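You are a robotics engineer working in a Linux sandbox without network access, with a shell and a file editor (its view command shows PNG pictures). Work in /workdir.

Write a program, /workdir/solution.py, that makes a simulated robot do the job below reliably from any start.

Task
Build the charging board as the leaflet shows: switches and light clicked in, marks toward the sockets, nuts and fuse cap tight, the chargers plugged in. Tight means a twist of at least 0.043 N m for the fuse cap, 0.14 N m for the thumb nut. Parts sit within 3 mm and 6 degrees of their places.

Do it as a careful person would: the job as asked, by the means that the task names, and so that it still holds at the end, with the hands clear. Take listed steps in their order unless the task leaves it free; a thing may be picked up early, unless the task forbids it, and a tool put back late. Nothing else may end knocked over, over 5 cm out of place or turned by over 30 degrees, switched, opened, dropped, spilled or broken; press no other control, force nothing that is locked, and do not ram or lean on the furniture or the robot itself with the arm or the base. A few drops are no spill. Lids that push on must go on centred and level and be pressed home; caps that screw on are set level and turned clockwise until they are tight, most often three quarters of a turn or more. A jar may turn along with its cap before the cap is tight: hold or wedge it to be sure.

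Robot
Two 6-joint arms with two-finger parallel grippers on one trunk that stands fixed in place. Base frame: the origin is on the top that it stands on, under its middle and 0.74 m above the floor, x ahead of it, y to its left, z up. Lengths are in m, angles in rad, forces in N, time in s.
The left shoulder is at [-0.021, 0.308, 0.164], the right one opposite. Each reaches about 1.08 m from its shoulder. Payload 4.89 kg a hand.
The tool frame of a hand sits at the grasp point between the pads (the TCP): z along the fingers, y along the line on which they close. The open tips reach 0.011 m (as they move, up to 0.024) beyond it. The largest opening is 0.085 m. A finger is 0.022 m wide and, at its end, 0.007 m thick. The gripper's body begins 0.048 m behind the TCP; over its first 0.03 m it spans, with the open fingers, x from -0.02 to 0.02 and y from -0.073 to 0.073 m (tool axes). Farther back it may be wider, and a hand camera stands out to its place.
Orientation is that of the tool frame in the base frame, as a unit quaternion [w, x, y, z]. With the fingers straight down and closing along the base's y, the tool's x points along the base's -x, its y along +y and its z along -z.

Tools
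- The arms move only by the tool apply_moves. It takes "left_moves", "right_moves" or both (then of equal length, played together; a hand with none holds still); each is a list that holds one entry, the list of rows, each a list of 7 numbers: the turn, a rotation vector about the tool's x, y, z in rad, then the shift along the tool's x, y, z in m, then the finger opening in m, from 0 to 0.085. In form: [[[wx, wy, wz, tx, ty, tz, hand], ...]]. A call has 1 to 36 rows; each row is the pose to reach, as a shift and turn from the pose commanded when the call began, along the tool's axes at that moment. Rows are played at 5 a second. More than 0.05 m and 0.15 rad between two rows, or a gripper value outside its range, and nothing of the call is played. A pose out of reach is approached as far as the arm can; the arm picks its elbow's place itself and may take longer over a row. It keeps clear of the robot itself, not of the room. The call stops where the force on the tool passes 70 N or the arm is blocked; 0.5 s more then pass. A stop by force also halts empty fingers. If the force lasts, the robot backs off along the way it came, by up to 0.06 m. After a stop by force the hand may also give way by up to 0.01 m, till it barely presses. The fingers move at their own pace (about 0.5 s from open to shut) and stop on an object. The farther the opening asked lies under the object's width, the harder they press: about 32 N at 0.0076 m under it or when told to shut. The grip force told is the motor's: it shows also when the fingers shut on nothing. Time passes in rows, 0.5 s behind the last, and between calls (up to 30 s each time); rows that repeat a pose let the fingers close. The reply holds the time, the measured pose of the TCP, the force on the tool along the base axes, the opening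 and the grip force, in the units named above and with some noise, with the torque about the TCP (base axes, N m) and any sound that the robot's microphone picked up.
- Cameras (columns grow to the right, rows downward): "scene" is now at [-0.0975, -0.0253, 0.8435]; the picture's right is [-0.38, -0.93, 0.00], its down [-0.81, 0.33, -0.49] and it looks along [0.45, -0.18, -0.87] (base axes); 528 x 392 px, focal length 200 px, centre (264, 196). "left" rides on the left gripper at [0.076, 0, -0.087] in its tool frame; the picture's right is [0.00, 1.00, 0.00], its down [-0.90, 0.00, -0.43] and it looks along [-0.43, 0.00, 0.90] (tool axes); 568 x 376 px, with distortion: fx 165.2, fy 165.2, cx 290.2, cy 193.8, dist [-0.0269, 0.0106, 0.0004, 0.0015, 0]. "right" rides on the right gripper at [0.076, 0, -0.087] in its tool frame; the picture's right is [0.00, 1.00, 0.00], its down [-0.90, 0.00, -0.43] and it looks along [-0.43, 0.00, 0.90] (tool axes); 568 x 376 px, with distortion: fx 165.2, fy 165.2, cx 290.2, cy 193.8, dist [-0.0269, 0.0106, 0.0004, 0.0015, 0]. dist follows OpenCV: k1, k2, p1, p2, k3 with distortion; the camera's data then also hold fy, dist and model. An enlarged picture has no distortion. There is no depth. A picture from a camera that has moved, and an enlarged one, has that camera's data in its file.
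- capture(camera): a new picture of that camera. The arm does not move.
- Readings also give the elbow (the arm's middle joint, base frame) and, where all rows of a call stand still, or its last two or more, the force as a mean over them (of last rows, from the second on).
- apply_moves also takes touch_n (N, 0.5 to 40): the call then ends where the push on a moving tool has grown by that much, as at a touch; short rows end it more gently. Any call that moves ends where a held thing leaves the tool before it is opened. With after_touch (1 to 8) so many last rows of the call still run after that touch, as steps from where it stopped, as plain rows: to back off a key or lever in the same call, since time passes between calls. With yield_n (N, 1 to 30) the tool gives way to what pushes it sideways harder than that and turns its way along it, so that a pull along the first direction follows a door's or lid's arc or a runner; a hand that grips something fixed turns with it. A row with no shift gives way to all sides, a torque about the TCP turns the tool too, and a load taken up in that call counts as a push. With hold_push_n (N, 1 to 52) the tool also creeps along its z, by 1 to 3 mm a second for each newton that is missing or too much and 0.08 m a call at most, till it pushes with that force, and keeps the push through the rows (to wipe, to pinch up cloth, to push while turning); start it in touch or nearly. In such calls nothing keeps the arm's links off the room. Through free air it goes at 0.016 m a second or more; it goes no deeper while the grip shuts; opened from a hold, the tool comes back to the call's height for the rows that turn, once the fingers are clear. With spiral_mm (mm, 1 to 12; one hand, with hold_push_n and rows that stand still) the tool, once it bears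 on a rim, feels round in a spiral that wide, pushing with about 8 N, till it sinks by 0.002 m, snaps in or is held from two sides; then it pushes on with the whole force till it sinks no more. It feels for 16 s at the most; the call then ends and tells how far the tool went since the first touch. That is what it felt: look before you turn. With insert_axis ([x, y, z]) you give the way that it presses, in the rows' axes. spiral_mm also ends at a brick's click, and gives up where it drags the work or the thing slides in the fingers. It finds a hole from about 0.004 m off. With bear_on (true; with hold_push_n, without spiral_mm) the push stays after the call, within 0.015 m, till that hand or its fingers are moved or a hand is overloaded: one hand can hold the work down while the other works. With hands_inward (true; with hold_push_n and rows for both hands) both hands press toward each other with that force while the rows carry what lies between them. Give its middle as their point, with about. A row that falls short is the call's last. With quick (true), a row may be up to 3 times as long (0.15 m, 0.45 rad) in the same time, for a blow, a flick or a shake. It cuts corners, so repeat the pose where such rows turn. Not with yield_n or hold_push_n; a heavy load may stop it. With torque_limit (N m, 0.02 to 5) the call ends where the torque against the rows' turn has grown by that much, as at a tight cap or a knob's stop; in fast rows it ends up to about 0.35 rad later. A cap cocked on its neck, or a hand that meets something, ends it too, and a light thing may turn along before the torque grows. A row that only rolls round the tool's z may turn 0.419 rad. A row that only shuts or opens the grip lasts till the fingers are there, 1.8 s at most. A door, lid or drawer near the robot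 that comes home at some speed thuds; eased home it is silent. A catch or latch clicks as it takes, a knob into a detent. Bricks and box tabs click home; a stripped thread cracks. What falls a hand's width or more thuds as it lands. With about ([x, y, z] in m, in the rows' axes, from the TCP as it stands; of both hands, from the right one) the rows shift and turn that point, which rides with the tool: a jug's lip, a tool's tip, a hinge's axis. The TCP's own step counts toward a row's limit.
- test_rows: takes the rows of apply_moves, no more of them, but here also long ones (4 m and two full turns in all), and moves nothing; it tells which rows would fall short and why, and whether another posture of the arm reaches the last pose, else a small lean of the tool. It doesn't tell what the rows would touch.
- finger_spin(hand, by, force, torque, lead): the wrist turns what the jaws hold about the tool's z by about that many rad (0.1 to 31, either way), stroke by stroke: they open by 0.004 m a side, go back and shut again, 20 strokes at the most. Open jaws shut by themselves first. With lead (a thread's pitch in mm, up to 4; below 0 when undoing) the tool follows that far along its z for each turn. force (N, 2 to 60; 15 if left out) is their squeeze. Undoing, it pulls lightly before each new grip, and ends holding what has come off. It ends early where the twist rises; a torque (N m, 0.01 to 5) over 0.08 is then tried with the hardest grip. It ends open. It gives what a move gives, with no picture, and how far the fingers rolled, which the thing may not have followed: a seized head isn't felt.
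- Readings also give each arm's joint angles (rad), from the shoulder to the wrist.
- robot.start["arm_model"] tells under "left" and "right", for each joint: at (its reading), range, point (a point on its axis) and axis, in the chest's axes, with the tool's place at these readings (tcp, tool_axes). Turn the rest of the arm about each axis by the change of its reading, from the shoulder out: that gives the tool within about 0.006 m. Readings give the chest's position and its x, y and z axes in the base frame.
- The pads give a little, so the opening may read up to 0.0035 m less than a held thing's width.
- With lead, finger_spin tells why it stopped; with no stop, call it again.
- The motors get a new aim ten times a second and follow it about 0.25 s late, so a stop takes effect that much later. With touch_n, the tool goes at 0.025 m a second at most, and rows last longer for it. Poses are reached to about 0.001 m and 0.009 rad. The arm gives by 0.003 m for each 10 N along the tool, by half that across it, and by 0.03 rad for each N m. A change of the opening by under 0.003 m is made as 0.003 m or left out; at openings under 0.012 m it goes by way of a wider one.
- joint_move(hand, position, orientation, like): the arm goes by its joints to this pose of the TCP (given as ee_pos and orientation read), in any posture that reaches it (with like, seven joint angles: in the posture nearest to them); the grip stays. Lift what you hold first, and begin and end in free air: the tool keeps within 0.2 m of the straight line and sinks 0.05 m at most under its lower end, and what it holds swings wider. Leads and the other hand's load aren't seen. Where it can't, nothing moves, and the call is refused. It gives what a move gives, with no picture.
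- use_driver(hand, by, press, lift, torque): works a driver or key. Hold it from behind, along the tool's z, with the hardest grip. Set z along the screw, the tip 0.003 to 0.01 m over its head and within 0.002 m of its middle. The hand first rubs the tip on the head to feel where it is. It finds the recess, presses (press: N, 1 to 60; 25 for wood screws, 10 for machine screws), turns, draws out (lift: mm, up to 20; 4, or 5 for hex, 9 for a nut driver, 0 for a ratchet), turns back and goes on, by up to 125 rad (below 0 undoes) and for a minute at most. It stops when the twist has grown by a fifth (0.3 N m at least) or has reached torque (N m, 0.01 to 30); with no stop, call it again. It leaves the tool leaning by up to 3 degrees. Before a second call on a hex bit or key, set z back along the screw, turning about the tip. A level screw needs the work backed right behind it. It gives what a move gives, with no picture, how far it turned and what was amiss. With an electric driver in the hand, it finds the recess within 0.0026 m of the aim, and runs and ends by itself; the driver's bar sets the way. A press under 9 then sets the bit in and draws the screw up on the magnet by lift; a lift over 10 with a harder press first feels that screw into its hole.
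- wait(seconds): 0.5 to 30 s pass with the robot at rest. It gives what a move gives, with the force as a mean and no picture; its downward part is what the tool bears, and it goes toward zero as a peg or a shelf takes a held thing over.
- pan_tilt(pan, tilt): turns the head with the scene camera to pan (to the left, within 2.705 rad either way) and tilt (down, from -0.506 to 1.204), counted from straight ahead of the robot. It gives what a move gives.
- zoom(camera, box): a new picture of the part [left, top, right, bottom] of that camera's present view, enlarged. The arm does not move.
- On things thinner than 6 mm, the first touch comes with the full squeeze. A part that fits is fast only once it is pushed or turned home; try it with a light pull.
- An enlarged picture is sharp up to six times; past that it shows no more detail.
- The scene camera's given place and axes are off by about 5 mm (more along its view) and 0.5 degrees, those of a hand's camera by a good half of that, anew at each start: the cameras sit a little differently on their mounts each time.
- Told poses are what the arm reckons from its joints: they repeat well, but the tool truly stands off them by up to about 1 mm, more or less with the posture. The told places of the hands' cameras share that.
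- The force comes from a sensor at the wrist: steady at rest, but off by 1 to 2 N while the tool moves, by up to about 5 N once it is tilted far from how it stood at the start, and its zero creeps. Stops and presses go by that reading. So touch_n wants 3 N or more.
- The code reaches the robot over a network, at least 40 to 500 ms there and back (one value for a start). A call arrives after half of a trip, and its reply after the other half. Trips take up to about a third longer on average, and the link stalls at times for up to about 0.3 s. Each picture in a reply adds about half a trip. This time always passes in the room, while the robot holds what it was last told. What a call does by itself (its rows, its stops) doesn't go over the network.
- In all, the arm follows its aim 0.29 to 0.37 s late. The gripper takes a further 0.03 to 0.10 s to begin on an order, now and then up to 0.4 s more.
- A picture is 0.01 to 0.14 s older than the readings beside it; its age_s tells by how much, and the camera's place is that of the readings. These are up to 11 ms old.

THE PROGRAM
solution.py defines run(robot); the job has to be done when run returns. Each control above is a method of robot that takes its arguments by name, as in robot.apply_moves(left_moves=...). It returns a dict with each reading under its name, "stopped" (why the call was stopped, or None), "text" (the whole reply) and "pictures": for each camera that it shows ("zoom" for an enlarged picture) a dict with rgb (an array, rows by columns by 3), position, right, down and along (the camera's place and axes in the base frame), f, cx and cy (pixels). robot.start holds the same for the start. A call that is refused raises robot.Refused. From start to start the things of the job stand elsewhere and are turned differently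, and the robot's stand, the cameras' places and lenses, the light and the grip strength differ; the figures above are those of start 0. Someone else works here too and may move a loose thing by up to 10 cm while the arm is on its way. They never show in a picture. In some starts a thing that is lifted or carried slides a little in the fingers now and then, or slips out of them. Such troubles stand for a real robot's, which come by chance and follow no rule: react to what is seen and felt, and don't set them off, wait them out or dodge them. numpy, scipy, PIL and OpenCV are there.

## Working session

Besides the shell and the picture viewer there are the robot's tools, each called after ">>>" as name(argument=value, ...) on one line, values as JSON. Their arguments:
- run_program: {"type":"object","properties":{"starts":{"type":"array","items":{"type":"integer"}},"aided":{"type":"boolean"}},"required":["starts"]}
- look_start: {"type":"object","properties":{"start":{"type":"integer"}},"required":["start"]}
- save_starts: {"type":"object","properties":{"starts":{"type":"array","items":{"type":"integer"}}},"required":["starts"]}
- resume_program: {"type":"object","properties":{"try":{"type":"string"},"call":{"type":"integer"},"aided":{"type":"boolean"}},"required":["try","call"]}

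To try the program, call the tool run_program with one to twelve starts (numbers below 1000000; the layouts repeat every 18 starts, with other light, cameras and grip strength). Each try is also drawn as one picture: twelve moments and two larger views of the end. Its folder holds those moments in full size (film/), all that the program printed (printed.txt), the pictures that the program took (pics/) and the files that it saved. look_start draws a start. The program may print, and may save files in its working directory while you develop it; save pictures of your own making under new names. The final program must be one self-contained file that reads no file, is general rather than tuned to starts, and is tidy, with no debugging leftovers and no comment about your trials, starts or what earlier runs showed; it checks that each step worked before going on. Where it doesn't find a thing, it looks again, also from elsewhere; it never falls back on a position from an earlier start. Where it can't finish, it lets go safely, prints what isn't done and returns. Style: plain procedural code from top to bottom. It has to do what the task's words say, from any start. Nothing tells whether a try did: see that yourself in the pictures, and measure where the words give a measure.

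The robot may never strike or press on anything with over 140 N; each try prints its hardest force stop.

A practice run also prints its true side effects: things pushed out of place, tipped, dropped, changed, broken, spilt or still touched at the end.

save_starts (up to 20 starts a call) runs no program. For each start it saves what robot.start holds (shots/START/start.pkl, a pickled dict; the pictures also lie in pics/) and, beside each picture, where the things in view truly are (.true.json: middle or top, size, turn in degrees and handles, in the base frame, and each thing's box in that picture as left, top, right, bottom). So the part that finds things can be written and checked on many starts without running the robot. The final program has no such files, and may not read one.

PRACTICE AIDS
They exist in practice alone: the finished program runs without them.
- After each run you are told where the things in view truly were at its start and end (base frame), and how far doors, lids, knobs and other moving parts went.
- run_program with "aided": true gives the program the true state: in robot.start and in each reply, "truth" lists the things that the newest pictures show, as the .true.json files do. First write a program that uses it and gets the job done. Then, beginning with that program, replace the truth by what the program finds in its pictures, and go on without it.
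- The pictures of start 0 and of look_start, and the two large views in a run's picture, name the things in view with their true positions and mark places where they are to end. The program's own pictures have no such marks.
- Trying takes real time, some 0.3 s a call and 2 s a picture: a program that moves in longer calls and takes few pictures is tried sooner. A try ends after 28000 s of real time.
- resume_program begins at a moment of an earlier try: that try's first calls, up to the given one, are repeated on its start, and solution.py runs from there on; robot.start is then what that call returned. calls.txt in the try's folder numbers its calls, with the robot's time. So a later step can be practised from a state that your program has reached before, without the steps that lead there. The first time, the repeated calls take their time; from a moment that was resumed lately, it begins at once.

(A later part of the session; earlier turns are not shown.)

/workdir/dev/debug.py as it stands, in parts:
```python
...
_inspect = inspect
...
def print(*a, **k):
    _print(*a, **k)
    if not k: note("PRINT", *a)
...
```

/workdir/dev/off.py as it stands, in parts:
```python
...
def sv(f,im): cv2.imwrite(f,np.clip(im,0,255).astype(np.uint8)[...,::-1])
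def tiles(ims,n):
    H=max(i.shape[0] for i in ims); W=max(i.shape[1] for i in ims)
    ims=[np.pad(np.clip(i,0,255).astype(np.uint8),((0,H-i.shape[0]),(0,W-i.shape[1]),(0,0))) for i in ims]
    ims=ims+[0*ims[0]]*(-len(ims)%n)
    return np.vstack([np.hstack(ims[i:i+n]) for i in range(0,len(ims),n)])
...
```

```bash
cd /workdir && cat > tmp/t17.py <<'EOF'
exec(open('/workdir/dev/off.py').read())
import re
cv2.setNumThreads(1)
# failed inspections: list distinct ones
out=[]
for run in sorted(glob.glob('runs/018_*')):
    n=0; seen=set()
    for l in open(run+'/log.txt'):
        m=re.match(r'\[(\d+)\]',l)
        if m: n=int(m[1])
        m=re.match(r'\s+inspect (.*) False at \[(.*?)\]',l)
        if m:
            key=(m[1],tuple((np.array(m[2].split(),float)/0.02).round()))
            if key not in seen: seen.add(key); out.append(f'{run}/{n:04d}_inspect.pkl')
print(len(out)); open('tmp/failed.txt','w').write('\n'.join(out))
sv('tmp/a.png',tiles([cv2.resize(cv2.imread(f[:-3]+'jpg')[...,::-1],None,fx=.55,fy=.55,interpolation=cv2.INTER_AREA) for f in out[:20]],4))
print(out)
EOF
python tmp/t17.py
```

```text
37
['runs/018_start0/0039_inspect.pkl', 'runs/018_start0/0059_inspect.pkl', 'runs/018_start0/0064_inspect.pkl', 'runs/018_start0/0067_inspect.pkl', 'runs/018_start0/0212_inspect.pkl', 'runs/018_start0/0237_inspect.pkl', 'runs/018_start0/0240_inspect.pkl', 'runs/018_start0/0243_inspect.pkl', 'runs/018_start0/0246_inspect.pkl', 'runs/018_start0/0296_inspect.pkl', 'runs/018_start0/0404_inspect.pkl', 'runs/018_start0/0631_inspect.pkl', 'runs/018_start0/0759_inspect.pkl', 'runs/018_start0/0762_inspect.pkl', 'runs/018_start0/0795_inspect.pkl', 'runs/018_start0/0801_inspect.pkl', 'runs/018_start0/0807_inspect.pkl', 'runs/018_start0/0813_inspect.pkl', 'runs/018_start0/0819_inspect.pkl',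 'runs/018_start0/0837_inspect.pkl', 'runs/018_start0/0873_inspect.pkl', 'runs/018_start0/0897_inspect.pkl', 'runs/018_start0/0938_inspect.pkl', 'runs/018_start0/0941_inspect.pkl', 'runs/018_start0/0947_inspect.pkl', 'runs/018_start0/1004_inspect.pkl', 'runs/018_start0/1007_inspect.pkl', 'runs/018_start4/0192_inspect.pkl', 'runs/018_start4/0239_inspect.pkl', 'runs/018_start4/0248_inspect.pkl', 'runs/018_start4/0321_inspect.pkl', 'runs/018_start4/0938_inspect.pkl', 'runs/018_start9/0166_inspect.pkl', 'runs/018_start9/0182_inspect.pkl', 'runs/018_start9/0201_inspect.pkl', 'runs/018_start9/0882_inspect.pkl', 'runs/018_start9/1152_inspect.pkl']
```

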